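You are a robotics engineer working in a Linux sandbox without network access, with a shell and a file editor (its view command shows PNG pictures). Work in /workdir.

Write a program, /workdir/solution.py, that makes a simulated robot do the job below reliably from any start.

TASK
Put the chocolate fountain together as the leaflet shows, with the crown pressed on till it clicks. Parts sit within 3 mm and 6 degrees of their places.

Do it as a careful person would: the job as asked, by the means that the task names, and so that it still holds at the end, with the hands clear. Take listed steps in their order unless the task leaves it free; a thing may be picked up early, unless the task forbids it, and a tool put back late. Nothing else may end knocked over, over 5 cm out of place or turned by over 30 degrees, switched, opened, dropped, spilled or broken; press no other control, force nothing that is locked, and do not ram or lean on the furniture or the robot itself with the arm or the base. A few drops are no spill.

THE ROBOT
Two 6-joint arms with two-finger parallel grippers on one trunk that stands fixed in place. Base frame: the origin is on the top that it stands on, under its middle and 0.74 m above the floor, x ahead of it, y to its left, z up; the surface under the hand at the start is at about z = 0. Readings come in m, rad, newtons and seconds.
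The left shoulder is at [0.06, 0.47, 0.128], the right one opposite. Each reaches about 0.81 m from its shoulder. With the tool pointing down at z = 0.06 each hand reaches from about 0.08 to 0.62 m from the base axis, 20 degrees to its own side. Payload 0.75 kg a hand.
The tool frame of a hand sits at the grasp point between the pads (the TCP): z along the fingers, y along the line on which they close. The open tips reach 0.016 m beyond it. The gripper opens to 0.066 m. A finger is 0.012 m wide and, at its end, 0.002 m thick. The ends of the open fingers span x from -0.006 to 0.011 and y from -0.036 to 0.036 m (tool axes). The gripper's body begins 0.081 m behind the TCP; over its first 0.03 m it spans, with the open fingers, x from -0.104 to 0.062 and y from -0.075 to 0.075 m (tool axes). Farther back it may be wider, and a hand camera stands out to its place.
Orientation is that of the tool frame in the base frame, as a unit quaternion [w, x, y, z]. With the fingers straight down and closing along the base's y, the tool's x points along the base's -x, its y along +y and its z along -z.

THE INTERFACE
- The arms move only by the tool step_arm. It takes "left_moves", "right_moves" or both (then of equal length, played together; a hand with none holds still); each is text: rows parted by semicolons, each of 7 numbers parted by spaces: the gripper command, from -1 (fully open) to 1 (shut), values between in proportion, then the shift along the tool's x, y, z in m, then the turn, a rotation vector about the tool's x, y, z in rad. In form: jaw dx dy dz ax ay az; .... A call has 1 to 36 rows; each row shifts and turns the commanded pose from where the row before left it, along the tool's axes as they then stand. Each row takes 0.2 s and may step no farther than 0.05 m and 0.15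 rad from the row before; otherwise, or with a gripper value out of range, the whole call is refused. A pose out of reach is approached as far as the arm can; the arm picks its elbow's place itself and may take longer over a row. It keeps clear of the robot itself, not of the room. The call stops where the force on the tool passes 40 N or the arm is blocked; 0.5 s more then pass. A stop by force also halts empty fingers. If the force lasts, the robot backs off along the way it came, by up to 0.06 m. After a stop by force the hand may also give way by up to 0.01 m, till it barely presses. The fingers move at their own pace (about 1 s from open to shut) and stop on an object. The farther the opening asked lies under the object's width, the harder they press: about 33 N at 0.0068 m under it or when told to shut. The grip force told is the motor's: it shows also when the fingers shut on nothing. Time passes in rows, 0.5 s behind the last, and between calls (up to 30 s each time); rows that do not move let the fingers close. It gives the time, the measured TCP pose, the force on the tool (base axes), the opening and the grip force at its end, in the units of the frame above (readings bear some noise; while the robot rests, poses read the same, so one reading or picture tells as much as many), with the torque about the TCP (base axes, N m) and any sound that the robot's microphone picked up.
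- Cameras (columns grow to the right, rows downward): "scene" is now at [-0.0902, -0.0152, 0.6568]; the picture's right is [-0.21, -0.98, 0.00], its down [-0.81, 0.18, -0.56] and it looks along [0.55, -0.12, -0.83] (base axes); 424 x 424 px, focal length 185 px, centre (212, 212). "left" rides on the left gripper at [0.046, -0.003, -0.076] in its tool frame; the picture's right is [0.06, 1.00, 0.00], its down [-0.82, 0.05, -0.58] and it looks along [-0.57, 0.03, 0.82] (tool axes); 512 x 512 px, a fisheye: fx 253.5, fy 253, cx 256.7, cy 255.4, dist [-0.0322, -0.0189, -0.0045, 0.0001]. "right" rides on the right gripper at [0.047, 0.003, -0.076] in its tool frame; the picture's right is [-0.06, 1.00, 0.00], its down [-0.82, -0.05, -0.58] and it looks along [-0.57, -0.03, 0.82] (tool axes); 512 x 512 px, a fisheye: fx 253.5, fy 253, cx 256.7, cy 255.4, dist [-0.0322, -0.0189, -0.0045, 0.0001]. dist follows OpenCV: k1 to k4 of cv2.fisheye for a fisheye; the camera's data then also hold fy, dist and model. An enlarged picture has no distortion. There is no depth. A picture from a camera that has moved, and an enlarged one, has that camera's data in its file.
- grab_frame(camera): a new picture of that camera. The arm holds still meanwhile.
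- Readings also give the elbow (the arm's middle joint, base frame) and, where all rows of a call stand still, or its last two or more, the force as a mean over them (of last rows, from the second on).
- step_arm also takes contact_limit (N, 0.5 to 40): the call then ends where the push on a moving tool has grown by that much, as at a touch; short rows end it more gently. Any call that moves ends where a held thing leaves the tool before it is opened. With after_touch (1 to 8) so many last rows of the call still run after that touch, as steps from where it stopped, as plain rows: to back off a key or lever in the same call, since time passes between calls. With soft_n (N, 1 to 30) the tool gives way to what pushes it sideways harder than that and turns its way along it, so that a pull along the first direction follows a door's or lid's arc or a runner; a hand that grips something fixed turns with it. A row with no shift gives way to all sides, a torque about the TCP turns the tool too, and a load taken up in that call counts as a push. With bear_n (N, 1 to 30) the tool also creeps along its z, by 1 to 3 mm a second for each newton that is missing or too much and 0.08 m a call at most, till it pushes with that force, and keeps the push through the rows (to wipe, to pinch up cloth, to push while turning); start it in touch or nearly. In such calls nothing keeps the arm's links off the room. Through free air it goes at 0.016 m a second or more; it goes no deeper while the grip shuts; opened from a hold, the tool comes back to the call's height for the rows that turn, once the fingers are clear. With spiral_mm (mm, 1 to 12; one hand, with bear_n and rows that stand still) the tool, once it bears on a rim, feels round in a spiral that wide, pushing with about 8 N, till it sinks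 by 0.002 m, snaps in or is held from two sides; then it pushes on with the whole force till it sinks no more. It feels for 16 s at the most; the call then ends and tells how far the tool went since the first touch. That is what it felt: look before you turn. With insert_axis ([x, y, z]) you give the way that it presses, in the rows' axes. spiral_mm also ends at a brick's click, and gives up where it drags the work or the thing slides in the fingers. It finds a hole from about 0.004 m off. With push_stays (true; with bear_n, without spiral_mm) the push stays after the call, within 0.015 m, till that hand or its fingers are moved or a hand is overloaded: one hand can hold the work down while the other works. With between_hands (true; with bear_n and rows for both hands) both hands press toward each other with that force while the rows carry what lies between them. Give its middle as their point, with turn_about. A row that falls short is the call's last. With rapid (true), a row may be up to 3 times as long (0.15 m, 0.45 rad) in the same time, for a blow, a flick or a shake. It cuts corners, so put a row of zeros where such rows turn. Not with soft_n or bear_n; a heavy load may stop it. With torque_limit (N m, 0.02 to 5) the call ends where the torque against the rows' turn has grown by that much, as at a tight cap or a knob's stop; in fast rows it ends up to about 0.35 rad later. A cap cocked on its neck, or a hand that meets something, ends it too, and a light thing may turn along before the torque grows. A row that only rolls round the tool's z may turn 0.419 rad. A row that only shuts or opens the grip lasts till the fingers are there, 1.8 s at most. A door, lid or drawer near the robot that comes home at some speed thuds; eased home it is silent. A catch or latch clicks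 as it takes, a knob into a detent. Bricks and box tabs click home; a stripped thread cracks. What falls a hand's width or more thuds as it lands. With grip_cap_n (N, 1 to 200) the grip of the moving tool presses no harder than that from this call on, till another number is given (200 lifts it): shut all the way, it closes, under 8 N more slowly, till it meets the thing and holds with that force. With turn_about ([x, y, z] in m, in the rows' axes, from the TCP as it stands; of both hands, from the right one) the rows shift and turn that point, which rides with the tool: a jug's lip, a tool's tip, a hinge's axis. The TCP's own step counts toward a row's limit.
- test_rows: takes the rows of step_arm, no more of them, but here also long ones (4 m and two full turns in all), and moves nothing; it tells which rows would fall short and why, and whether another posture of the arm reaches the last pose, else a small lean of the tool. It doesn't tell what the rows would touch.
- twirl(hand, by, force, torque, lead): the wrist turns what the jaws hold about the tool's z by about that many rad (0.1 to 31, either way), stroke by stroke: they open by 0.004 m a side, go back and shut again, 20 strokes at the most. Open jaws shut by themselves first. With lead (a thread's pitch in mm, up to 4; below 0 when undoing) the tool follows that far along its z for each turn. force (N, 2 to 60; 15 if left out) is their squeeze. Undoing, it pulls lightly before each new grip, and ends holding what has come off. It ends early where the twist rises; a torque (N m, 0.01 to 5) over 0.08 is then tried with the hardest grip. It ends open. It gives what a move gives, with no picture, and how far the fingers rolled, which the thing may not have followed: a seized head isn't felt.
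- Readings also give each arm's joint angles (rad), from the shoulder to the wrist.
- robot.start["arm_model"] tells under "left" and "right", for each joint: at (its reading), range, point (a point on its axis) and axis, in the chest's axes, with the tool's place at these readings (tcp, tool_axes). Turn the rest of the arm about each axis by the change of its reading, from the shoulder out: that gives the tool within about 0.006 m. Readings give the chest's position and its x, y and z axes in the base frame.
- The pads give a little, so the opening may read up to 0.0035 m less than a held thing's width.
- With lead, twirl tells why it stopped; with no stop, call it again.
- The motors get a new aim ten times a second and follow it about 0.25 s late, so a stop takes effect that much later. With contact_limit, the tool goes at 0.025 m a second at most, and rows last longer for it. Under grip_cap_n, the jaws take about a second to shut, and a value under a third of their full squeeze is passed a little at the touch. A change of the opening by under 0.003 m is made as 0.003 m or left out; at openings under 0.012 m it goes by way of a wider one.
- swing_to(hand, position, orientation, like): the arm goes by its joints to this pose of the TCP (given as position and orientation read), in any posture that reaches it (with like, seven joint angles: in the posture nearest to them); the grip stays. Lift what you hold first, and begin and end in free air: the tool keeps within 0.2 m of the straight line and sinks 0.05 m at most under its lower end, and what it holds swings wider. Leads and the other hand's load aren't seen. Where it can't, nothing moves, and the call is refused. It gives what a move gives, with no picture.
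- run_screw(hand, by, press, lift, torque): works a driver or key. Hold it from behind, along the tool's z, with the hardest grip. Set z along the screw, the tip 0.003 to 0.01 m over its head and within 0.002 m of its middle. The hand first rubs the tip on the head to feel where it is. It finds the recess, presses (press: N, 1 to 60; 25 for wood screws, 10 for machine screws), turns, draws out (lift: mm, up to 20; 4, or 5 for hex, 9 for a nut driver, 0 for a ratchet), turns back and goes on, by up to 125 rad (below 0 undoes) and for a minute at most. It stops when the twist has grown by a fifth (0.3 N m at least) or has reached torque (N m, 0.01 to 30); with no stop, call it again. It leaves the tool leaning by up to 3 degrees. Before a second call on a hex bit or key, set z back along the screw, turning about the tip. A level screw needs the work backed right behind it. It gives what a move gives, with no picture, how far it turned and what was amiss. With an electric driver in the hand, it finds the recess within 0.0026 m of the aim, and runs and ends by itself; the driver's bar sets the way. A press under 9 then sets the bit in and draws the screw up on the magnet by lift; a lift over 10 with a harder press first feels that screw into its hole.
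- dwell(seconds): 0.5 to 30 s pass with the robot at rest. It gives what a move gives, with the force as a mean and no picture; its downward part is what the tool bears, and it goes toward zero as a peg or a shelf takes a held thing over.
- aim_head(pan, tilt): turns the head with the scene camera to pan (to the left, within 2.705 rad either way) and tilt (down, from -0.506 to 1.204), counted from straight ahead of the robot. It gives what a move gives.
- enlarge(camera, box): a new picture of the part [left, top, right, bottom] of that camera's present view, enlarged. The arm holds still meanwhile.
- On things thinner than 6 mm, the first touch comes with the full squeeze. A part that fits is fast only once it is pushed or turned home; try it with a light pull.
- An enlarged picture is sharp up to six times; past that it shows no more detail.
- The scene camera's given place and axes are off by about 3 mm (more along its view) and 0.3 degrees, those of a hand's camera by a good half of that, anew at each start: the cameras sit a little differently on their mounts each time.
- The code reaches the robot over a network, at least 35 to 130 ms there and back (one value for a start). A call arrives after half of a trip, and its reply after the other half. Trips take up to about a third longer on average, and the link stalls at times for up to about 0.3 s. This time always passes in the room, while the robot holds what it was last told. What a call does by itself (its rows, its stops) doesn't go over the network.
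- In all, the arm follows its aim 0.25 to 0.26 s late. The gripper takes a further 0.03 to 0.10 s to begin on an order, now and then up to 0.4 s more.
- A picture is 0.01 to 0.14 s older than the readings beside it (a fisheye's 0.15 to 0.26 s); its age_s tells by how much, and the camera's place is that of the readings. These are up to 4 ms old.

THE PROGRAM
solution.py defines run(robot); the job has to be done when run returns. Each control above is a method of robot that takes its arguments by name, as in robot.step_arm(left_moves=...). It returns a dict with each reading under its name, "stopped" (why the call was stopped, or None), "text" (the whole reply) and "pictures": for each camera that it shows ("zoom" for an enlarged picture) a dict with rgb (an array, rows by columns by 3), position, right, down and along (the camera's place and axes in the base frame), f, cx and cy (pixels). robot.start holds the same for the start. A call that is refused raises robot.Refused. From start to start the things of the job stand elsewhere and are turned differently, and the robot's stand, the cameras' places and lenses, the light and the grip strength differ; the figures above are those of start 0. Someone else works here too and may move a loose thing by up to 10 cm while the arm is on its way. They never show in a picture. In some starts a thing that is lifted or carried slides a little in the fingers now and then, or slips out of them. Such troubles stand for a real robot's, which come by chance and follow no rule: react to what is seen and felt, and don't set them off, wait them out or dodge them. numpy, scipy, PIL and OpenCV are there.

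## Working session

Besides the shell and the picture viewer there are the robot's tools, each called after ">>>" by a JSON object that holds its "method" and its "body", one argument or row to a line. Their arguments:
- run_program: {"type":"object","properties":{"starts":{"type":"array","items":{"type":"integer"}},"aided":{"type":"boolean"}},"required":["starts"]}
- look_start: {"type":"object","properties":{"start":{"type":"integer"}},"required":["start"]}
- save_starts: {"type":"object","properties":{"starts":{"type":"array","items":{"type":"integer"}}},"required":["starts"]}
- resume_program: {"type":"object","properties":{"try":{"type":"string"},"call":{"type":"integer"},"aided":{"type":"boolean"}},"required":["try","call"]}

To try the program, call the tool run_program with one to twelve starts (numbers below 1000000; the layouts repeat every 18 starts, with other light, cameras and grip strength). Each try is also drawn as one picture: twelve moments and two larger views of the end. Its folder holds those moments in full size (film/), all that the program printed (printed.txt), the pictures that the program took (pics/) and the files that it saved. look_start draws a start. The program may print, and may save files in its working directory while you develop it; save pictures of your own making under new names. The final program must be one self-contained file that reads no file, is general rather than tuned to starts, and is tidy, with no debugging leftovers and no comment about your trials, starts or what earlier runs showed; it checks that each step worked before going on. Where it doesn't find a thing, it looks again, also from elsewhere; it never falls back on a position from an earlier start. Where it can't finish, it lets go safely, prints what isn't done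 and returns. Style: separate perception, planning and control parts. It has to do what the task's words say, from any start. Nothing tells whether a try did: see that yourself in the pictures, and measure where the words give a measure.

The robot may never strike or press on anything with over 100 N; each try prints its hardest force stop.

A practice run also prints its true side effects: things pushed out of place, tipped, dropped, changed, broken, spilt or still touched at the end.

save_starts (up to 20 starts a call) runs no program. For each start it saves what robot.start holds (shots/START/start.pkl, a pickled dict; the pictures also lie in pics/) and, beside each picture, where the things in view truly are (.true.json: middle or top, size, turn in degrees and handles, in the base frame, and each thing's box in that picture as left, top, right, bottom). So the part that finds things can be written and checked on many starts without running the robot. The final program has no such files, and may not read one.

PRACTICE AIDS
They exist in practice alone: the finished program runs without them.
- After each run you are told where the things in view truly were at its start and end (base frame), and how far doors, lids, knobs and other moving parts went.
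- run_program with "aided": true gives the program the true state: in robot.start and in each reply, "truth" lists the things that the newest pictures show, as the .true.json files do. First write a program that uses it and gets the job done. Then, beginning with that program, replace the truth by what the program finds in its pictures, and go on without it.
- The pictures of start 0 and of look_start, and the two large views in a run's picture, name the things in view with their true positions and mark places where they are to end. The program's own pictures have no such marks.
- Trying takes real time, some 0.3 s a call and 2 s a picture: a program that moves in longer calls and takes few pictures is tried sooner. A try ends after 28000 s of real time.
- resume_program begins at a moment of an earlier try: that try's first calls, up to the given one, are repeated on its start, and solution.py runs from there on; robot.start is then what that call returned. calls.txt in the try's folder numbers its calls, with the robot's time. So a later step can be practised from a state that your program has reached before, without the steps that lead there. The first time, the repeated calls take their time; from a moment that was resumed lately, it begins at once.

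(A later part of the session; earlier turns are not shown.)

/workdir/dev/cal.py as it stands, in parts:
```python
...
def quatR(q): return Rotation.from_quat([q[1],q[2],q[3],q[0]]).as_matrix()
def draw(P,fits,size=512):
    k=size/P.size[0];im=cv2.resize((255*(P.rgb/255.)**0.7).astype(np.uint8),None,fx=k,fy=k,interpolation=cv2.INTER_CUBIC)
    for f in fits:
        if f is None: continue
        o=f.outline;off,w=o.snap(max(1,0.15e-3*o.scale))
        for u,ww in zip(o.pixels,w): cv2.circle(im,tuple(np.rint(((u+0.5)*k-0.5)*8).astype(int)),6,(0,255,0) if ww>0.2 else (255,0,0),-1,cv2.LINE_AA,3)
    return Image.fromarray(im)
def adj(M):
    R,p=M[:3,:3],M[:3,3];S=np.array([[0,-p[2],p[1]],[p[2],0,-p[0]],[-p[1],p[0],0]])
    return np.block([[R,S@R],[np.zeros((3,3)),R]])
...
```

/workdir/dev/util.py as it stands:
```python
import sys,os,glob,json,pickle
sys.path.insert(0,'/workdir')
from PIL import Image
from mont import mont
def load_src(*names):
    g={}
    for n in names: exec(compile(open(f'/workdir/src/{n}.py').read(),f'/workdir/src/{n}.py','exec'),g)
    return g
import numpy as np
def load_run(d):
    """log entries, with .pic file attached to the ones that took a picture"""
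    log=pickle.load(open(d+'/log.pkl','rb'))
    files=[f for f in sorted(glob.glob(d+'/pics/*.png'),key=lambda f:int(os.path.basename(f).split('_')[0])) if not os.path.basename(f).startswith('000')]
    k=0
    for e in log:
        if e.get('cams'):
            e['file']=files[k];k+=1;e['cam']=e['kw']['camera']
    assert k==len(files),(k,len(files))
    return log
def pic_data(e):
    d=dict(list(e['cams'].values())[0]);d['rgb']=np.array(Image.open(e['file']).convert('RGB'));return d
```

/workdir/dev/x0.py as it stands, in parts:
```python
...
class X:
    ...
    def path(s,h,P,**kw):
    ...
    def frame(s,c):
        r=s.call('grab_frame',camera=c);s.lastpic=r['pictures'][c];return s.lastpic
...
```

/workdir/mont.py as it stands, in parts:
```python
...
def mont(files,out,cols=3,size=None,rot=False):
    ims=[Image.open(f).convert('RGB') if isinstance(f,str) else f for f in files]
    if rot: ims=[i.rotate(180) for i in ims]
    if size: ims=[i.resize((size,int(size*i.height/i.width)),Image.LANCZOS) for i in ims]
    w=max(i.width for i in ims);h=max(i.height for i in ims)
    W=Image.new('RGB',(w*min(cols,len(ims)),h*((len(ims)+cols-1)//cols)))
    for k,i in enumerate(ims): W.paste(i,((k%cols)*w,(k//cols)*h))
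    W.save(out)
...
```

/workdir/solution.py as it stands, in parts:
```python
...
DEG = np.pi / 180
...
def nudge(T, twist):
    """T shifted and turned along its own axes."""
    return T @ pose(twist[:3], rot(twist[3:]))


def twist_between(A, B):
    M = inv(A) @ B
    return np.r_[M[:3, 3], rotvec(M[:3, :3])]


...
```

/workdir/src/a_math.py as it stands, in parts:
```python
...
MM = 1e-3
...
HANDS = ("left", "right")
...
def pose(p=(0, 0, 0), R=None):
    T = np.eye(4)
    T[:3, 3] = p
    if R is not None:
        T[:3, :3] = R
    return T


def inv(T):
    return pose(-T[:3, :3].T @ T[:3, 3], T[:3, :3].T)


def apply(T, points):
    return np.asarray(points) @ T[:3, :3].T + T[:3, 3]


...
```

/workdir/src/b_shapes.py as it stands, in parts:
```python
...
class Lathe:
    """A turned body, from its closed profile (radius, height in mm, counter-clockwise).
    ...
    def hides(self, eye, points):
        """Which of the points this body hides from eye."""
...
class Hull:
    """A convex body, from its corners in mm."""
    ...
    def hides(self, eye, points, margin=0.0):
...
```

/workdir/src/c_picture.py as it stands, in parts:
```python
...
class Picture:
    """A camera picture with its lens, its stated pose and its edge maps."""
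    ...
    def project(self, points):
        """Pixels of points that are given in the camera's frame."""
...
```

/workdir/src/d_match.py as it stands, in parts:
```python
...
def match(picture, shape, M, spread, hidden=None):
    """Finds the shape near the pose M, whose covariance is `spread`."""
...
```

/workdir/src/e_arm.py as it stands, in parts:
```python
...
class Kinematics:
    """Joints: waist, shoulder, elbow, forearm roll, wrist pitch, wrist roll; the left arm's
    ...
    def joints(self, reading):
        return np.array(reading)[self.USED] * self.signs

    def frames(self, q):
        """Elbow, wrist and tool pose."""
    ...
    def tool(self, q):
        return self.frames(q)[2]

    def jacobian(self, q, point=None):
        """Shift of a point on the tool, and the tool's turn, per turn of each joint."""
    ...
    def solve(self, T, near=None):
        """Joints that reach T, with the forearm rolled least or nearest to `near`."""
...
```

>>> {"method": "run_program", "body": {
  "starts": [0,5,10],
  "aided": true
}}

```text
start 0: the program ran to its end; ended at 433 s after 279 calls; force stops 0; side effects: none; picture: runs/006_start0/film.png
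truly, at the start (base frame, m): fountain base middle [0.235, -0.082, 0.052], turned -52.0 degrees; basin middle [0.34, 0.171, 0.018], turned 90.0 degrees; auger middle [0.499, -0.214, 0.098], turned -74.0 degrees; tower middle [0.518, -0.354, 0.083], turned 179.0 degrees; large tier middle [0.178, -0.314, 0.018], turned 174.0 degrees; middle tier middle [0.236, -0.524, 0.018], turned 119.0 degrees; small tier middle [0.472, -0.013, 0.018], turned 168.0 degrees; auger guide middle [0.33, 0.347, 0.017], turned -110.0 degrees; crown middle [0.222, 0.36, 0.011], turned -11.0 degrees; drying peg middle [0.499, -0.214, 0.015], turned -74.0 degrees; leaflet middle [0.656, 0.099, 0.133], turned -90.0 degrees
truly, at the end (base frame, m): fountain base middle [0.235, -0.082, 0.052], turned -52.0 degrees; basin middle [0.34, 0.171, 0.018], turned 90.0 degrees; auger middle [0.499, -0.214, 0.098], turned -74.0 degrees; tower middle [0.518, -0.354, 0.083], turned 179.0 degrees; large tier middle [0.178, -0.314, 0.018], turned 174.0 degrees; middle tier middle [0.236, -0.524, 0.018], turned 119.0 degrees; small tier middle [0.472, -0.013, 0.018], turned 168.0 degrees; auger guide middle [0.33, 0.347, 0.017], turned -110.0 degrees; crown middle [0.222, 0.36, 0.011], turned -11.0 degrees
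 0.045, 1.489, -0.101]
240  right p [ 0.2135 -0.3278  0.29  ] err [-1.   0.4  0.7] [ 0.4 -0.4  0.1] F [2.0, 3.0, 3.0] gap 0.066 0.0 q [0.691, -0.646, 0.0, 1.95, 0.059, 1.571, -0.422]
243  right p [ 0.2453 -0.4363  0.3012] err [-1.9 -1.5  0.7] [ 0.8 -0.5  0.1] F [2.0, 0.7, 2.0] gap 0.066 0.2 q [-0.33, -0.698, 0.0, 1.997, 0.482, 1.698, -2.498]
246   again right p [ 0.2472 -0.4367  0.3025] err [ 0.  -1.9  2. ] [ 1.1 -0.3 -0.4] F [2.3, -2.7, 4.9] gap 0.066 0.1 q [-0.33, -0.693, 0.0, 1.99, 0.483, 1.696, -2.489]
249   again right p [ 0.245  -0.4352  0.2982] err [-2.2 -0.4 -2.3] [ 0.9 -0.3  0.3] F [-2.3, 2.6, -4.9] gap 0.066 0.0 q [-0.325, -0.7, 0.0, 2.007, 0.482, 1.693, -2.501]
252   again right p [ 0.244  -0.4352  0.2991] err [-3.2 -0.4 -1.4] [ 0.9 -0.3  0.1] F [-0.5, 3.6, -2.1] gap 0.066 0.0 q [-0.326, -0.705, 0.0, 2.005, 0.482, 1.695, -2.494]
255   again right p [ 0.2458 -0.4381  0.2988] err [-1.4 -3.3 -1.7] [ 1.1 -0.  -0.1] F [0.8, -1.9, -1.4] gap 0.066 0.1 q [-0.342, -0.693, 0.0, 2.002, 0.487, 1.7, -2.51]
257  right p [ 0.2574 -0.2951  0.236 ] err [-1.9 -4.  -0.8] [ 0.1 -0.3  0.1] F [-2.9, -4.5, -3.6] gap 0.066 0.1 q [0.681, -0.433, 0.0, 1.981, 0.059, 1.415, -0.742]
259  right p [ 0.1697 -0.4183  0.3038] err [-2.4 -1.5  0.4] [ 0.7 -0.8  0.1] F [2.9, 2.4, 3.0] gap 0.066 0.0 q [-0.332, -0.935, 0.0, 2.059, 0.457, 1.861, -1.047]
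261  right p [ 0.1654 -0.161   0.297 ] err [-1.  -3.8 -1.9] [-0.3 -0.4 -0.2] F [-1.1, -5.5, -3.9] gap 0.066 0.0 q [1.276, -0.19, 0.0, 1.559, -0.054, 1.62, 0.559]
263  right p [ 0.2105 -0.1097  0.2317] err [-2.6 -2.8 -1.3] [-0.3 -0.8  0.6] F [-3.4, -7.3, -3.3] gap 0.066 0.1 q [1.178, 0.066, 0.0, 1.478, -0.007, 1.539, 0.826]
265  right p [ 0.1934 -0.0793  0.2698] err [ 0.9 -3.  -0.9] [-0.5 -0.5 -0.5] F [-0.3, -5.2, -1.8] gap 0.066 0.1 q [1.227, 0.161, 0.0, 1.229, 0.033, 1.698, 0.255]
268   again right p [ 0.1942 -0.0764  0.2702] err [ 1.7 -0.1 -0.5] [-0.5 -0.6 -0.5] F [1.6, 6.7, 4.0] gap 0.066 0.0 q [1.227, 0.171, 0.0, 1.211, 0.033, 1.703, 0.255]
271   again right p [ 0.1935 -0.078   0.2639] err [ 1.  -1.7 -6.8] [-1.  -0.3 -0.5] F [-0.1, -2.6, -4.8] gap 0.066 0.1 q [1.227, 0.168, 0.0, 1.237, 0.033, 1.689, 0.255]
274   again right p [ 0.1903 -0.0736  0.2658] err [-2.2  2.7 -4.9] [-1.  -0.4 -0. ] F [3.0, 10.0, 3.9] gap 0.066 0.0 q [1.237, 0.18, 0.0, 1.215, 0.033, 1.7, 0.257]
277   again right p [ 0.193  -0.079   0.2697] err [ 0.5 -2.7 -1. ] [-0.3 -0.7 -0.2] F [-1.3, -8.9, -5.5] gap 0.066 0.0 q [1.227, 0.159, 0.0, 1.232, 0.033, 1.693, 0.25]

start 5: the program ran to its end; ended at 471 s after 281 calls; force stops 0; side effects: none; picture: runs/006_start5/film.png
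truly, at the start (base frame, m): fountain base middle [0.26, -0.096, 0.052], turned 96.0 degrees; basin middle [0.285, 0.112, 0.018], turned -92.0 degrees; auger middle [0.542, -0.24, 0.098], turned -88.0 degrees; tower middle [0.445, -0.115, 0.083], turned 70.0 degrees; large tier middle [0.21, -0.324, 0.018], turned 168.0 degrees; middle tier middle [0.483, -0.388, 0.018], turned 18.0 degrees; small tier middle [0.454, 0.015, 0.018], turned 12.0 degrees; auger guide middle [0.37, 0.284, 0.017], turned -43.0 degrees; crown middle [0.481, 0.188, 0.011], turned 116.0 degrees; drying peg middle [0.542, -0.24, 0.015], turned -88.0 degrees; leaflet middle [0.67, 0.17, 0.133], turned -90.0 degrees
truly, at the end (base frame, m): fountain base middle [0.26, -0.096, 0.052], turned 96.0 degrees; basin middle [0.285, 0.112, 0.018], turned -92.0 degrees; auger middle [0.542, -0.24, 0.098], turned -88.0 degrees; tower middle [0.445, -0.115, 0.083], turned 70.0 degrees; large tier middle [0.21, -0.324, 0.018], turned 168.0 degrees; middle tier middle [0.483, -0.388, 0.018], turned 18.0 degrees; small tier middle [0.454, 0.015, 0.018], turned 12.0 degrees; auger guide middle [0.37, 0.284, 0.017], turned -43.0 degrees; crown middle [0.481, 0.188, 0.011], turned 116.0 degrees
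-0.124, 1.283, 0.634]
239  right p [ 0.2309 -0.3784  0.2723] err [-0.1  0.3  0.9] [ 0.6 -0.5 -0.2] F [3.1, 1.9, 3.7] gap 0.066 0.1 q [0.483, -0.644, 0.0, 1.995, 0.009, 1.621, -1.515]
242  right p [ 0.1899 -0.2268  0.2897] err [-0.4 -2.5 -1.8] [-0.2 -0.3 -0.1] F [-1.2, -5.5, -4.4] gap 0.066 0.0 q [1.084, -0.26, 0.0, 1.642, -0.005, 1.758, 0.785]
245   again right p [ 0.1911 -0.2233  0.2916] err [0.8 1.  0.1] [-0.  -0.4 -0.1] F [3.8, 4.6, 4.3] gap 0.066 0.1 q [1.086, -0.248, 0.0, 1.625, -0.005, 1.761, 0.787]
248   again right p [ 0.1889 -0.2259  0.2884] err [-1.4 -1.6 -3.1] [-0.5 -0.2 -0.1] F [0.7, -4.0, -5.0] gap 0.066 0.1 q [1.089, -0.255, 0.0, 1.642, -0.005, 1.758, 0.791]
251   again right p [ 0.1887 -0.2202  0.2905] err [-1.6  4.1 -1. ] [-0.1 -0.4 -0.1] F [2.4, 6.1, 3.7] gap 0.066 0.1 q [1.1, -0.243, 0.0, 1.623, -0.007, 1.758, 0.799]
254   again right p [ 0.1893 -0.2263  0.2888] err [-1.  -2.  -2.7] [-0.4 -0.3 -0.1] F [-2.1, -4.8, -5.6] gap 0.066 0.1 q [1.087, -0.258, 0.0, 1.644, -0.007, 1.758, 0.789]
256  right p [ 0.2696 -0.2891  0.2894] err [-0.7  0.5  0.5] [ 0.   0.  -0.2] F [2.4, 2.8, 4.9] gap 0.066 0.0 q [0.656, -0.686, 0.0, 2.098, 0.089, 1.056, -0.391]
259  right p [ 0.3455 -0.3061  0.2663] err [-2.5  0.4  2.7] [ 0.5 -0.1  0.2] F [0.2, 1.3, 3.3] gap 0.066 0.1 q [0.26, -0.534, 0.0, 2.154, 0.583, 0.885, -2.456]
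261  right p [ 0.2913 -0.3631  0.2339] err [0.1 0.2 0.2] [0.2 0.1 0.2] F [4.3, 1.4, 3.0] gap 0.066 0.1 q [-0.035, -0.693, 0.0, 2.32, 0.682, 1.148, -2.684]
264  right p [ 0.1359 -0.368   0.2591] err [-2.  -0.8 -4.6] [-0.4 -0.4  0.3] F [1.6, -0.2, -5.0] gap 0.066 0.0 q [1.421, -1.011, 0.0, 2.227, -0.304, 1.637, 1.258]
267  right p [ 0.2784 -0.4792  0.2421] err [-4.8  1.4 -3.4] [ 0.6  0.5 -0.1] F [-3.9, 1.2, -4.7] gap 0.066 0.0 q [-0.073, -0.471, 0.0, 1.977, 0.035, 1.625, -0.84]
270   again right p [ 0.282  -0.4794  0.2468] err [-1.2  1.2  1.3] [ 0.5 -0.2 -0.1] F [2.8, 0.2, 3.5] gap 0.066 0.0 q [-0.075, -0.466, 0.0, 1.958, 0.035, 1.625, -0.84]
273   again right p [ 0.2795 -0.481   0.241 ] err [-3.7 -0.4 -4.5] [ 0.5  0.6 -0. ] F [-4.0, 1.2, -5.1] gap 0.066 0.0 q [-0.082, -0.466, 0.0, 1.977, 0.035, 1.621, -0.848]
276   again right p [ 0.2799 -0.4799  0.2411] err [-3.3  0.7 -4.4] [ 0.6  0.5 -0.1] F [-2.4, 1.8, -3.0] gap 0.066 0.0 q [-0.077, -0.466, 0.0, 1.977, 0.035, 1.62, -0.843]
279   again right p [ 0.2803 -0.4817  0.242 ] err [-2.9 -1.1 -3.5] [ 0.7  0.6 -0. ] F [0.0, -1.5, -1.8] gap 0.066 0.0 q [-0.087, -0.463, 0.0, 1.972, 0.037, 1.625, -0.853]

start 10: the program ran to its end; ended at 445 s after 280 calls; force stops 0; side effects: none; picture: runs/006_start10/film.png
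truly, at the start (base frame, m): fountain base middle [0.296, -0.088, 0.052], turned -86.0 degrees; basin middle [0.284, 0.129, 0.018], turned -1.0 degrees; auger middle [0.49, -0.233, 0.098], turned -68.0 degrees; tower middle [0.575, -0.364, 0.083], turned -97.0 degrees; large tier middle [0.274, -0.303, 0.018], turned -122.0 degrees; middle tier middle [0.449, -0.555, 0.018], turned -113.0 degrees; small tier middle [0.498, -0.04, 0.018], turned 9.0 degrees; auger guide middle [0.51, 0.241, 0.017], turned 56.0 degrees; crown middle [0.317, 0.35, 0.011], turned 23.0 degrees; drying peg middle [0.49, -0.233, 0.015], turned -68.0 degrees; leaflet middle [0.67, 0.17, 0.133], turned -90.0 degrees
truly, at the end (base frame, m): fountain base middle [0.296, -0.088, 0.052], turned -86.0 degrees; basin middle [0.284, 0.129, 0.018], turned -1.0 degrees; auger middle [0.49, -0.233, 0.098], turned -68.0 degrees; tower middle [0.575, -0.364, 0.083], turned -97.0 degrees; large tier middle [0.274, -0.303, 0.018], turned -122.0 degrees; middle tier middle [0.449, -0.555, 0.018], turned -113.0 degrees; small tier middle [0.498, -0.04, 0.018], turned 9.0 degrees; auger guide middle [0.51, 0.241, 0.017], turned 56.0 degrees; crown middle [0.317, 0.35, 0.011], turned 23.0 degrees; drying peg middle [0.49, -0.233, 0.015], turned -68.0 degrees
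, 1.525, -1.485]
240  right p [ 0.1615 -0.1094  0.2452] err [-0.2 -3.9 -1. ] [-0.5 -0.3  0.1] F [-1.1, -6.3, -3.4] gap 0.0659 0.0 q [1.175, -0.215, 0.0, 1.82, 0.255, 1.138, 0.538]
242  right p [ 0.1637 -0.3254  0.2622] err [-1.6  1.   3.4] [ 0.4 -0.2  0.1] F [0.3, 2.8, 3.6] gap 0.0659 0.1 q [0.836, -0.857, 0.0, 2.169, 0.101, 1.445, 0.318]
245   again right p [ 0.1634 -0.3266  0.2622] err [-1.9 -0.2  3.4] [ 0.2 -0.2  0.2] F [-1.2, 3.2, 3.8] gap 0.0659 0.1 q [0.833, -0.857, 0.0, 2.168, 0.101, 1.452, 0.314]
248   again right p [ 0.1626 -0.3282  0.2568] err [-2.7 -1.8 -2. ] [-0.2  0.2  0.3] F [-1.9, -0.3, -6.0] gap 0.0659 0.1 q [0.829, -0.864, 0.0, 2.187, 0.101, 1.447, 0.309]
251   again right p [ 0.1633 -0.3253  0.2621] err [-2.   1.1  3.3] [ 0.4 -0.6  0.2] F [0.4, 2.8, 2.6] gap 0.0659 0.0 q [0.85, -0.86, 0.0, 2.171, 0.089, 1.442, 0.33]
254   again right p [ 0.1628 -0.3281  0.2588] err [-2.5 -1.7 -0. ] [ 0.  -0.3  0.1] F [0.3, -4.2, -2.2] gap 0.0659 0.0 q [0.836, -0.866, 0.0, 2.182, 0.094, 1.447, 0.318]
256  right p [ 0.3376 -0.2505  0.2348] err [-4.8 -1.  -0.9] [-0.2  0.5  0.1] F [-6.2, -3.0, -3.4] gap 0.0659 0.0 q [0.634, -0.229, 0.0, 1.833, 0.065, 1.213, -1.04]
259  right p [ 0.1444 -0.2504  0.2642] err [0.7 0.4 2.6] [ 0.3 -0.5 -0. ] F [2.5, 3.4, 3.7] gap 0.0659 0.0 q [1.34, -0.581, 0.0, 2.009, -0.161, 1.452, 2.082]
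261  right p [ 0.1279 -0.1087  0.2977] err [-0.3 -3.1 -1.8] [-0.7 -0.2 -0.5] F [-0.9, -4.8, -3.4] gap 0.0659 0.1 q [1.475, -0.321, 0.0, 1.784, -0.182, 1.119, 1.178]
264  right p [ 0.2771 -0.2748  0.2567] err [-2.6  0.4  0.9] [ 0.1 -0.1 -0.1] F [-3.9, -2.1, -3.6] gap 0.0659 0.1 q [0.747, -0.25, 0.0, 1.744, -0.023, 1.602, -1.136]
266  right p [ 0.2547 -0.3094  0.2456] err [-0.8  0.7  2.9] [-0.1 -0.2  0.8] F [2.2, 2.8, 4.5] gap 0.0659 0.1 q [0.394, -0.848, 0.0, 2.386, 0.485, 0.909, -1.044]
269   again right p [ 0.2548 -0.31    0.2454] err [-0.7  0.1  2.7] [ 0.4 -0.   0.3] F [2.4, 2.1, 3.8] gap 0.0659 0.1 q [0.387, -0.85, 0.0, 2.389, 0.492, 0.909, -1.04]
272   again right p [ 0.2527 -0.3111  0.239 ] err [-2.8 -1.  -3.7] [0.2 0.5 0.2] F [0.3, 0.1, -4.3] gap 0.0659 0.0 q [0.386, -0.855, 0.0, 2.409, 0.494, 0.904, -1.045]
275   again right p [ 0.2537 -0.3086  0.2425] err [-1.8  1.5 -0.2] [0.2 0.4 0.1] F [1.1, 3.1, -0.5] gap 0.0659 0.0 q [0.403, -0.85, 0.0, 2.396, 0.48, 0.899, -1.021]
278   again right p [ 0.2534 -0.3112  0.2432] err [-2.1 -1.1  0.5] [ 0.2 -0.1  0. ] F [0.4, -4.5, -0.4] gap 0.0659 0.0 q [0.389, -0.859, 0.0, 2.398, 0.487, 0.904, -1.035]
```

```bash
cd /workdir; cat > dev/grip.py <<'E'
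import sys; sys.path.insert(0,'dev')
from cal import *
L4=load_run('runs/004_start0')
def rect(e,c,r,u,half,scale,step=10):
    P=Picture(pic_data(e));C=P.stated
    xs=np.arange(-half*scale,half*scale)/scale
    G=c+xs[None,:,None]*MM*r-xs[:,None,None]*MM*u
    im=cv2.remap(P.rgb,P.project(apply(inv(C),G)).astype(np.float32),None,cv2.INTER_CUBIC)
    im=(255*(im/255.)**0.5).astype(np.uint8)
    for x in np.arange(-half,half,step):
        for z in np.arange(-half,half,step):
            cv2.circle(im,(int((x+half)*scale),int((half-z)*scale)),1,(255,0,0) if x%50==0 or z%50==0 else (0,255,255),-1)
    return Image.fromarray(im)
ims=[]
e=L4[45];T=pose(e['state']['right_position'],quatR(e['state']['right_orientation']))
ims.append(rect(e,apply(T,[0,0,-0.1]),T[:3,0],-T[:3,2],150,3))
e=L4[48];T=pose(e['state']['right_position'],quatR(e['state']['right_orientation']))
ims.append(rect(e,apply(T,[0,0,-0.1]),T[:3,1],-T[:3,2],150,3))
mont(ims,'pics/a.png',2)
E
python3 dev/grip.py
```

```text
(no output)
```

View /workdir/pics/a.png

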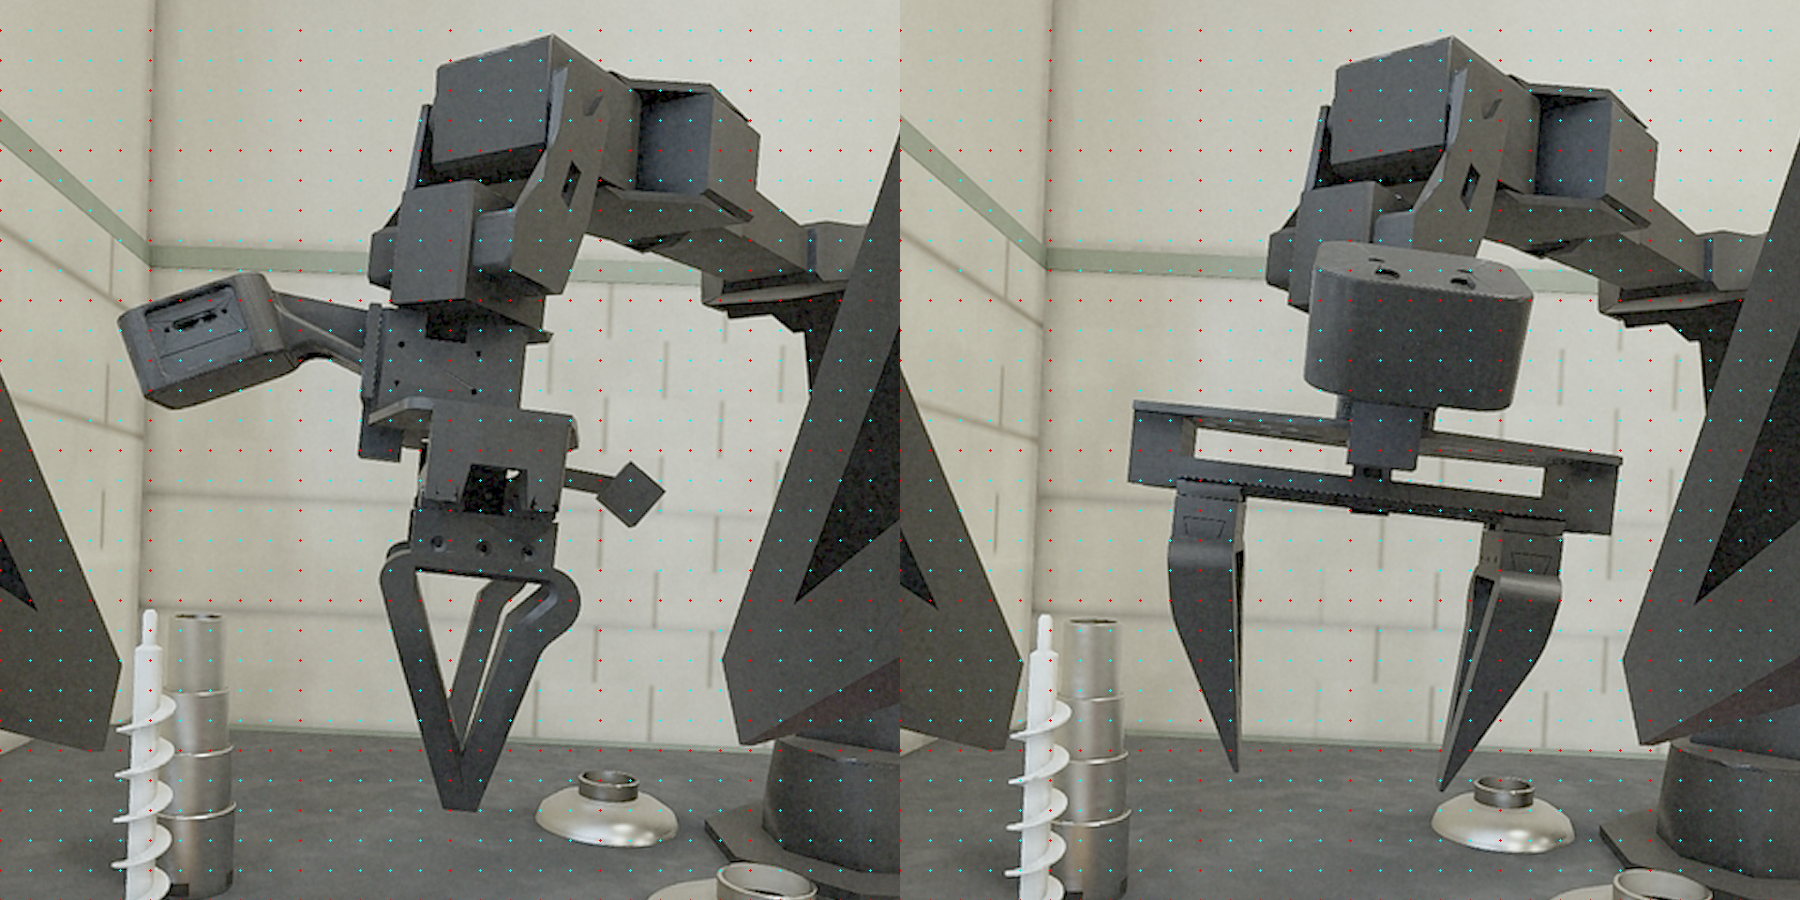

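```bash
cd /workdir
cat > src/f_parts.py <<'E'
# ======================================================================================
# What the parts and the gripper look like (mm)
# ======================================================================================

def tier(rim, knee, collar, bore):
    return Lathe([(rim - 2, 0), (rim, 0), (rim - 3.6, 10), (knee, 18.6), (collar, 22), (collar, 34.5),
                  (collar - 0.5, 35), (bore, 35), (bore, 21), (knee, 16), (rim - 5.5, 9)], faint=[6])


SHAPES = {
    "base": Lathe([(0, 0), (79.3, 0), (83.7, 6.6), (78.7, 35), (69, 56), (62, 66), (60, 66), (60, 70),
                   (14.87, 70), (14.87, 80), (11.94, 83), (0, 83)], faint=[1]),
    "basin": Lathe([(15.1, 0), (58, 0), (81, 15), (90.3, 33.5), (92, 34.9), (92, 35), (88, 35), (78, 15),
                    (55, 2), (18.25, 2), (18.25, 15.1), (15.1, 15.1)], faint=[0, 3, 4]),
    "auger": Lathe([(0, 0), (10.48, 0), (10.48, 18), (6, 22), (6, 149.3), (5, 150.3), (3.05, 150.3),
                    (3.05, 165), (1.5, 168), (0, 168)], faint=[5, 7]),
    "tower": Lathe([(20.4, 0), (26.4, 0), (26.4, 49.3), (25.7, 50), (23.4, 50), (23.4, 85.3), (22.7, 86),
                    (20.4, 86), (20.4, 121.3), (19.7, 122), (17.4, 122), (17.4, 165.3), (16.7, 166),
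                    (13.8, 166), (13.8, 25), (20.4, 15)], faint=[3, 6, 9, 12]),
    "large tier": tier(70, 47, 26.5, 23.9),
    "middle tier": tier(56, 38.5, 23.5, 20.9),
    "small tier": tier(43, 30.5, 20.5, 17.9),
    "crown": Lathe([(17.5, 0), (20.4, 0), (20.4, 11), (28, 21.9), (28, 22), (27, 22), (19.15, 10.2),
                    (13.8, 10.2), (13.8, 7.4), (17.5, 7.4)], faint=[3, 5]),
    "guide": Lathe([(4.95, 0), (12.6, 0), (13.63, 1), (13.63, 7.75), (17, 7.75), (17, 10.35), (8.92, 10.35),
                    (8.92, 33.1), (8.05, 34), (3.23, 34), (3.23, 3)]),
}

FINGER = [(x, y, z) for z, xs, ys in ((16, (-5.5, 5.5), (0, 2)), (-38, (-20, 31), (3, 23)),
                                      (-56, (-25, 35), (3, 25)), (-78, (-21, 26), (3, 25)))
          for x in xs for y in ys]
FINGERS = {side: Hull([(x, side * y, z) for x, y, z in FINGER]) for side in (1, -1)}
HAND_BODY = [
    Hull.box((-22, 25), (-76, 76), (-106, -77)),
    Hull.box((-36, 28), (-32, 32), (-232, -90)),
    Hull([(x, y, z) for x, z in ((-104, -94), (-118, -119), (-75, -139), (-30, -132), (-30, -104))
          for y in (-26, 26)]),
]
HAND_CAMERA = Hull.box((25, 62), (-11, 11), (-93, -70))


def hand_hulls(gap, camera=True):
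    """The gripper's convex pieces, each with its offset in the tool's frame."""
    pieces = [(FINGERS[side], np.array([0, side * gap / 2, 0])) for side in (1, -1)]
    return pieces + [(hull, np.zeros(3)) for hull in HAND_BODY + [HAND_CAMERA] * camera]


E
cat > dev/armerr.py <<'E'
import sys,time; sys.path.insert(0,'dev')
from cal import *
globals().update(load_src('a_math','b_shapes','c_picture','d_match','e_arm','f_parts'))
NM={'fountain base':'base','auger guide':'guide'}
def solve_frame(e,truth,guess=None,sig=(6*MM,3*DEG)):
    P=Picture(pic_data(e));h=e['cam'];T=pose(e['state'][h+'_position'],quatR(e['state'][h+'_orientation']))
    CT=inv(P.stated)@T;gap=e['state'][h+'_finger_gap'];TC=inv(CT)
    C=P.stated.copy() if guess is None else P.stated@guess
    cov=np.diag(np.array([sig[0]]*3+[sig[1]]*3)**2);fits=[]
    poses={NM.get(n,n):pose(np.array([*t['centre'][:2],t['foot_top_z'][0]])) for n,t in truth.items() if NM.get(n,n) in SHAPES}
    for n in ['basin','base','large tier','tower','middle tier','small tier','crown','guide']:
        M=inv(C)@poses[n]
        if M[2,3]/np.linalg.norm(M[:3,3])<0.55: continue
        def hidden(p):
            q=apply(TC,p);hid=np.zeros(len(p),bool)
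            for H,o in hand_hulls(gap,False): hid|=H.hides(TC[:3,3]-o,q-o,0.002)
            for m,Tm in poses.items():
                if m!=n: B=inv(Tm)@C;hid|=SHAPES[m].hides(B[:3,3],apply(B,p))
            return hid
        A=-adj(inv(M));S=A@cov@A.T+np.diag(np.array([.3*MM,.3*MM,.1*MM,1e-4,1e-4,1e-4])**2)
        f=match(P,SHAPES[n],M,S,hidden)
        if f is None or f.support<0.4 or f.length<150 or f.surprise>4.5: continue
        Si=np.linalg.inv(S);K=cov@A.T@Si;d=np.zeros(6)
        for it in range(3): d=K@(twist_between(inv(nudge(C,d))@poses[n],f.M)+A@d)
        C=nudge(C,d);cov=cov-K@(S-f.spread)@K.T;cov=(cov+cov.T)/2;fits.append(f)
    return P,C,cov,fits,T,TC
if __name__=='__main__':
  for d in sys.argv[1:]:
    L=load_run(d);truth={}
    for e in L:
        for t in e['reply'].get('truth',[]): truth[t['name']]=t
    out=[];ims=[]
    for e in L:
        if 'file' in e:
            P,C,cov,fits,T,TC=solve_frame(e,truth)
            out.append(dict(n=e['n'],h=e['cam'],C=C,stated=P.stated,cov=cov,k=len(fits),state=e['state'],cmd=e['cmd'],TC=TC))
            if len(out)%18==3: ims.append(draw(P,fits,450))
    pickle.dump((L[0]['reply'],out),open(d+'/cams.pkl','wb'))
  mont(ims[:8],'pics/a.png',4)
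E
export OMP_NUM_THREADS=1; time (python3 dev/armerr.py runs/006_start0 & python3 dev/armerr.py runs/006_start5 runs/006_start10; wait)
```

```text
real	5m58.529s
user	8m51.183s
sys	0m0.959s
```

View /workdir/pics/a.png

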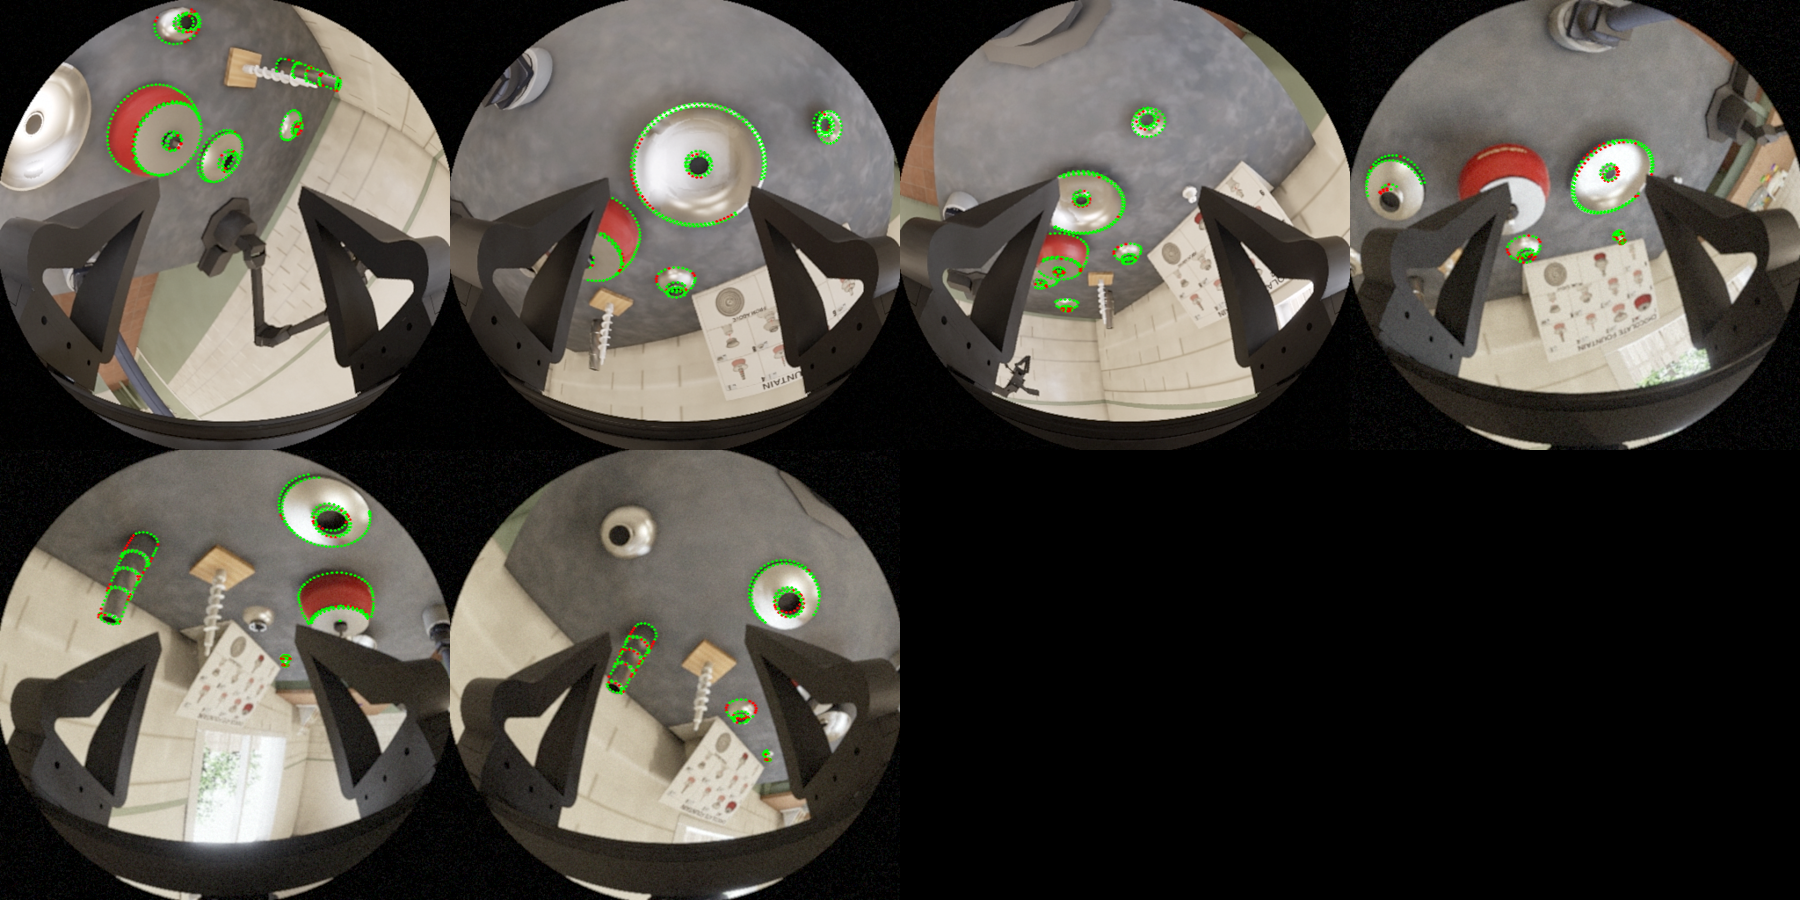

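```bash
cd /workdir; cat > dev/armfit.py <<'E'
import sys,time; sys.path.insert(0,'dev')
from cal import *
globals().update(load_src('a_math','e_arm'))
np.set_printoptions(precision=2,suppress=True,linewidth=200)
U=np.array([1e3]*3+[1/DEG]*3)
def data(d,h):
    st,out=pickle.load(open(d+'/cams.pkl','rb'));K=Kinematics(h,st);R=[]
    for o in out:
        if o['h']!=h or o['k']<2: continue
        q=K.joints(o['state'][h+'_joint angles']);TC=o['TC'];T=o['stated']@inv(TC)
        e=twist_between(o['stated'],o['C'])
        J=K.jacobian(q,o['stated'][:3,3]);Rc=o['stated'][:3,:3];Jc=np.r_[Rc.T@J[:3],Rc.T@J[3:]]
        F=np.r_[o['state'][h+'_ft_force'],o['state'][h+'_torque']];tau=K.jacobian(q).T@F
        el,wr,_=K.frames(q);g=np.zeros(6)
        for m,p,n in ((0.8,(K.shoulder+el)/2,2),(0.8,(el+wr)/2,3),(0.85,wr+0.08*T[:3,2],6)):
            g[:n]+=(K.jacobian(q,p)[:3].T@[0,0,-9.81*m])[:n]
        R.append(dict(n=o['n'],q=q,e=e,J=Jc,cov=o['cov'],tau=tau,g=g,T=T,TC=TC,fk=twist_between(T,K.tool(q)),dq=K.solve(o['cmd'][h],q)-q))
    return R
def fit(R,cols,sig,floor=(0.3e-3,0.05*DEG)):
    A=[cols(r) for r in R];w=np.ones(len(R));fl=np.diag(np.array([floor[0]]*3+[floor[1]]*3)**2)
    for it in range(6):
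        H=np.diag(1/np.array(sig)**2);b=0
        for r,a,ww in zip(R,A,w): W=ww*np.linalg.inv(r['cov']+fl);H=H+a.T@W@a;b=b+a.T@W@r['e']
        x=np.linalg.solve(H,b);res=np.array([r['e']-a@x for r,a in zip(R,A)])
        m=np.array([e@np.linalg.solve(r['cov']+fl,e) for r,e in zip(R,res)]);w=1/(1+m/(3*np.median(m)))
    return x,res,np.median(m),np.sqrt(np.diag(np.linalg.inv(H)))
if __name__=='__main__':
  for d in ['runs/006_start0','runs/006_start5','runs/006_start10']:
    for h in HANDS:
        R=data(d,h);print(d,h,len(R),'fk',np.std([r['fk']*U for r in R],0),'meas sd',np.median([np.sqrt(np.diag(r['cov']))*U for r in R],0))
        E=np.array([np.linalg.solve(r['J'],r['e']) for r in R])/DEG;print('  joint-equiv mean',np.median(E,0),'sd',1.48*np.median(abs(E-np.median(E,0)),0))
        ms=[1.5*MM]*3+[0.2*DEG]*3
        for nm,cols,sig in (('mount only',lambda r:np.eye(6),[.01]*3+[.1]*3),('offsets',lambda r:np.c_[np.eye(6),r['J']],ms+[3*DEG]*6),
            ('off+grav',lambda r:np.c_[np.eye(6),r['J'],r['J']*r['g']],ms+[3*DEG]*6+[1*DEG]*6),
            ('off+grav+tau',lambda r:np.c_[np.eye(6),r['J'],r['J']*r['g'],r['J']*r['tau']],ms+[3*DEG]*6+[1*DEG]*12),
            ('off+grav+gain',lambda r:np.c_[np.eye(6),r['J'],r['J']*r['g'],r['J']*(r['q']-[0,0,1.5,0,1.3,0])],ms+[3*DEG]*6+[1*DEG]*12)):
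            x,res,m,sd=fit(R,cols,sig);print('  ',nm,'chi',round(m,1),'res',1.48*np.median(abs(res),0)*U,'| mount',x[:6]*U,'|',x[6:]/DEG)
E
python3 dev/armfit.py
```

```text
runs/006_start0 left 55 fk [0.29 0.28 0.33 0.06 0.07 0.07] meas sd [1.07 0.95 0.53 0.12 0.13 0.14]
  joint-equiv mean [ 0.27 -0.21  1.53  0.07 -0.39 -2.32] sd [0.87 0.8  1.17 0.71 0.65 1.22]
   mount only chi 84.2 res [3.49 3.04 1.9  0.3  0.53 0.43] | mount [-1.33 -6.06  2.74  0.92  1.57 -1.78] | []
   offsets chi 29.0 res [2.12 2.87 2.18 0.26 0.33 0.43] | mount [-0.01 -2.6   1.93  0.02 -0.13 -0.09] | [ 0.05  0.12  0.5   0.51  0.41 -2.43]
   off+grav chi 26.0 res [2.04 2.91 2.15 0.28 0.3  0.41] | mount [-0.13 -2.5   2.12  0.02 -0.13 -0.09] | [ 0.08  0.05  1.14  0.49  0.41 -2.4   0.    0.01 -0.15  0.17 -0.03  0.02]
   off+grav+tau chi 26.4 res [2.09 2.9  2.16 0.27 0.28 0.43] | mount [-0.13 -2.54  2.17  0.02 -0.13 -0.09] | [ 0.08  0.04  1.06  0.49  0.42 -2.39  0.    0.01 -0.13  0.19 -0.01  0.03 -0.01 -0.   -0.   -0.03  0.02  0.79]
   off+grav+gain chi 18.3 res [2.35 2.59 0.89 0.31 0.3  0.33] | mount [ 0.46 -2.63  1.97  0.03 -0.13 -0.11] | [-0.29 -0.09  0.5   0.52  0.17 -2.47  0.   -0.01  0.1   0.55  0.12  0.04 -0.27 -0.51 -0.64  0.18 -0.2  -0.08]
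runs/006_start0 right 51 fk [0.26 0.33 0.27 0.06 0.07 0.06] meas sd [1.31 0.94 0.63 0.11 0.15 0.14]
  joint-equiv mean [ 1.72 -1.21  0.46 -2.98 -0.94 -2.28] sd [1.76 1.05 2.05 0.93 1.87 1.35]
   mount only chi 1088.3 res [5.5  8.61 4.87 2.95 1.45 0.94] | mount [-1.1   1.27 -1.58  0.56  1.23 -3.95] | []
   offsets chi 79.7 res [3.93 6.19 3.37 0.59 0.45 0.59] | mount [ 4.95 -2.49 -2.79  0.08  0.1  -0.08] | [ 1.73 -0.08  0.01 -3.04 -1.59 -2.19]
   off+grav chi 73.1 res [3.76 5.73 3.71 0.55 0.43 0.51] | mount [ 4.4  -1.49 -3.01  0.13  0.2   0.03] | [ 1.74 -0.64  2.97 -3.07 -1.86 -2.21  0.    0.1  -0.69 -0.04  0.45  0.05]
   off+grav+tau chi 65.7 res [3.71 6.13 3.33 0.56 0.43 0.59] | mount [ 4.37 -1.39 -3.15  0.13  0.21  0.03] | [ 1.75 -0.63  3.3  -3.08 -1.89 -2.2   0.    0.11 -0.77 -0.1   0.49  0.05  0.05 -0.14  0.06 -0.09 -0.08  0.81]
   off+grav+gain chi 64.8 res [4.02 5.82 3.54 0.6  0.44 0.51] | mount [ 3.92 -1.8  -2.35  0.08  0.24  0.07] | [ 1.64  3.4   0.9  -3.12 -1.72 -2.11  0.   -0.72 -0.18  2.47  0.73  0.01  0.2   4.73  0.08  1.47  0.07  0.09]
runs/006_start5 left 55 fk [0.41 0.38 0.3  0.06 0.07 0.06] meas sd [0.94 0.93 0.57 0.12 0.12 0.1 ]
  joint-equiv mean [-1.7  -1.38  1.53  0.87 -3.15 -4.34] sd [0.58 0.64 0.96 0.29 1.29 0.41]
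   mount only chi 521.7 res [4.76 3.48 4.14 1.17 1.46 1.24] | mount [-7.16  2.33  1.54 -1.14  1.99 -1.83] | []
   offsets chi 40.7 res [3.39 2.19 2.27 0.42 0.47 0.41] | mount [-2.65  0.1   0.8  -0.   -0.1   0.03] | [-0.77 -0.89  1.15  0.3  -2.61 -3.29]
   off+grav chi 36.6 res [3.3  2.19 2.2  0.42 0.52 0.36] | mount [-2.65  0.14  1.2  -0.   -0.17 -0.04] | [-0.77 -1.18  2.58  0.35 -2.65 -3.29  0.    0.04 -0.37  0.6   0.5  -0.03]
   off+grav+tau chi 36.6 res [3.15 2.19 2.27 0.42 0.52 0.38] | mount [-2.66  0.15  1.2  -0.01 -0.16 -0.04] | [-0.77 -1.19  2.62  0.36 -2.66 -3.29  0.    0.04 -0.38  0.59  0.54 -0.03 -0.02  0.01  0.   -0.09  0.    0.36]
   off+grav+gain chi 32.5 res [3.3  2.24 2.23 0.38 0.52 0.34] | mount [-2.68 -0.4   1.84 -0.02 -0.16 -0.05] | [-0.63  1.15  1.12  0.36 -2.44 -3.31  0.   -0.44 -0.   -1.16  0.25 -0.06  0.16  2.6  -0.15 -1.   -0.21  0.08]
runs/006_start5 right 54 fk [0.28 0.36 0.25 0.06 0.06 0.07] meas sd [1.25 1.18 0.72 0.15 0.17 0.12]
  joint-equiv mean [-1.54 -0.28 -0.51  2.12  0.97 -3.86] sd [1.99 0.74 0.93 0.87 0.93 1.53]
   mount only chi 561.3 res [5.13 5.87 2.9  1.54 1.18 0.85] | mount [-1.76 -2.27 -6.2  -0.86  1.98 -1.99] | []
   offsets chi 46.8 res [4.39 4.   1.96 0.42 0.46 0.31] | mount [-1.15 -0.76 -5.21 -0.07 -0.18 -0.14] | [-0.76  0.22 -0.38  2.06  0.38 -3.56]
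   off+grav chi 41.0 res [4.38 3.56 1.88 0.39 0.47 0.33] | mount [-1.3  -0.08 -5.87 -0.09 -0.15 -0.12] | [-0.71 -0.11  1.79  2.    0.11 -3.53  0.    0.06 -0.49 -0.05  0.3   0.06]
   off+grav+tau chi 36.9 res [4.69 3.89 2.01 0.41 0.45 0.34] | mount [-1.3  -0.12 -5.75 -0.09 -0.16 -0.13] | [-0.72 -0.14  1.49  2.    0.14 -3.55  0.    0.06 -0.41 -0.13  0.24  0.07 -0.02  0.12 -0.04 -0.12  0.05  0.18]
   off+grav+gain chi 37.7 res [4.52 3.54 1.81 0.38 0.51 0.28] | mount [-1.15 -0.57 -4.94 -0.12 -0.17 -0.13] | [-0.94  1.39  1.    2.01  0.33 -3.55  0.   -0.23 -0.35 -0.45  0.43  0.05  0.25  2.04  0.3  -0.21  0.05  0.04]
runs/006_start10 left 55 fk [0.31 0.45 0.31 0.06 0.07 0.07] meas sd [0.94 0.82 0.53 0.1  0.11 0.11]
  joint-equiv mean [-2.28 -0.29  1.78  3.9  -1.95 -1.88] sd [1.38 0.84 0.67 1.32 0.55 1.58]
   mount only chi 664.0 res [6.02 3.39 3.16 1.36 1.83 0.91] | mount [-0.49 -5.33  5.57  0.65  0.19  1.76] | []
   offsets chi 36.1 res [2.24 3.42 1.64 0.31 0.39 0.34] | mount [-3.76 -4.2   0.8  -0.17  0.08  0.15] | [-1.09  0.49  0.31  2.81 -0.68 -0.1 ]
   off+grav chi 37.9 res [2.46 3.43 1.67 0.3  0.38 0.31] | mount [-3.81 -4.05  1.08 -0.13  0.09  0.16] | [-1.09  0.33  0.14  2.8  -0.7  -0.09  0.    0.02  0.07 -0.02 -0.07 -0.05]
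   off+grav+tau chi 35.3 res [2.44 3.43 1.75 0.28 0.41 0.38] | mount [-3.8  -4.13  1.15 -0.12  0.1   0.16] | [-1.09  0.33  0.26  2.8  -0.73 -0.08  0.    0.01  0.03 -0.03 -0.01 -0.03  0.   -0.02  0.02  0.01  0.01  0.59]
   off+grav+gain chi 33.6 res [2.66 3.64 1.47 0.37 0.41 0.38] | mount [-3.59 -3.72 -0.31 -0.16  0.07  0.15] | [-1.57  0.94  2.34  2.85 -0.9  -0.14  0.   -0.09 -0.46 -1.68 -0.45 -0.02 -0.42  0.25 -0.31 -1.   -0.56 -0.06]
runs/006_start10 right 55 fk [0.28 0.3  0.24 0.05 0.07 0.06] meas sd [1.45 1.12 0.71 0.15 0.17 0.16]
  joint-equiv mean [ 1.08 -1.59  0.7   0.48 -1.12  4.1 ] sd [2.38 0.81 1.19 1.29 1.13 2.35]
   mount only chi 368.6 res [3.6  4.48 2.86 0.52 1.26 0.77] | mount [ 5.31 -2.63 -5.47 -2.19 -1.04  2.74] | []
   offsets chi 59.5 res [4.29 3.89 2.36 0.53 0.44 0.79] | mount [ 1.82 -0.91 -7.11 -0.25 -0.21 -0.15] | [ 0.38 -0.91  1.07  0.88 -2.55  3.17]
   off+grav chi 53.5 res [4.15 3.96 2.45 0.48 0.44 0.82] | mount [ 1.59 -0.1  -8.46 -0.31 -0.15 -0.11] | [ 0.42 -0.86  3.29  0.85 -2.68  3.22  0.    0.03 -0.54  0.17 -0.45 -0.05]
   off+grav+tau chi 49.3 res [4.43 4.03 1.97 0.49 0.48 0.74] | mount [ 1.67 -0.07 -8.62 -0.34 -0.16 -0.13] | [ 0.42 -0.83  3.23  0.86 -2.69  3.23  0.    0.02 -0.52  0.12 -0.47 -0.05  0.04  0.1   0.02 -0.17 -0.07 -0.62]
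   off+grav+gain chi 44.6 res [3.82 4.08 2.31 0.48 0.39 0.85] | mount [ 1.89 -0.49 -6.8  -0.33 -0.15 -0.12] | [ 0.1   2.17 -0.34  0.85 -2.63  3.17  0.   -0.57  0.33  1.87  0.52 -0.05  0.35  3.85  0.36  0.98  0.79 -0.  ]
```

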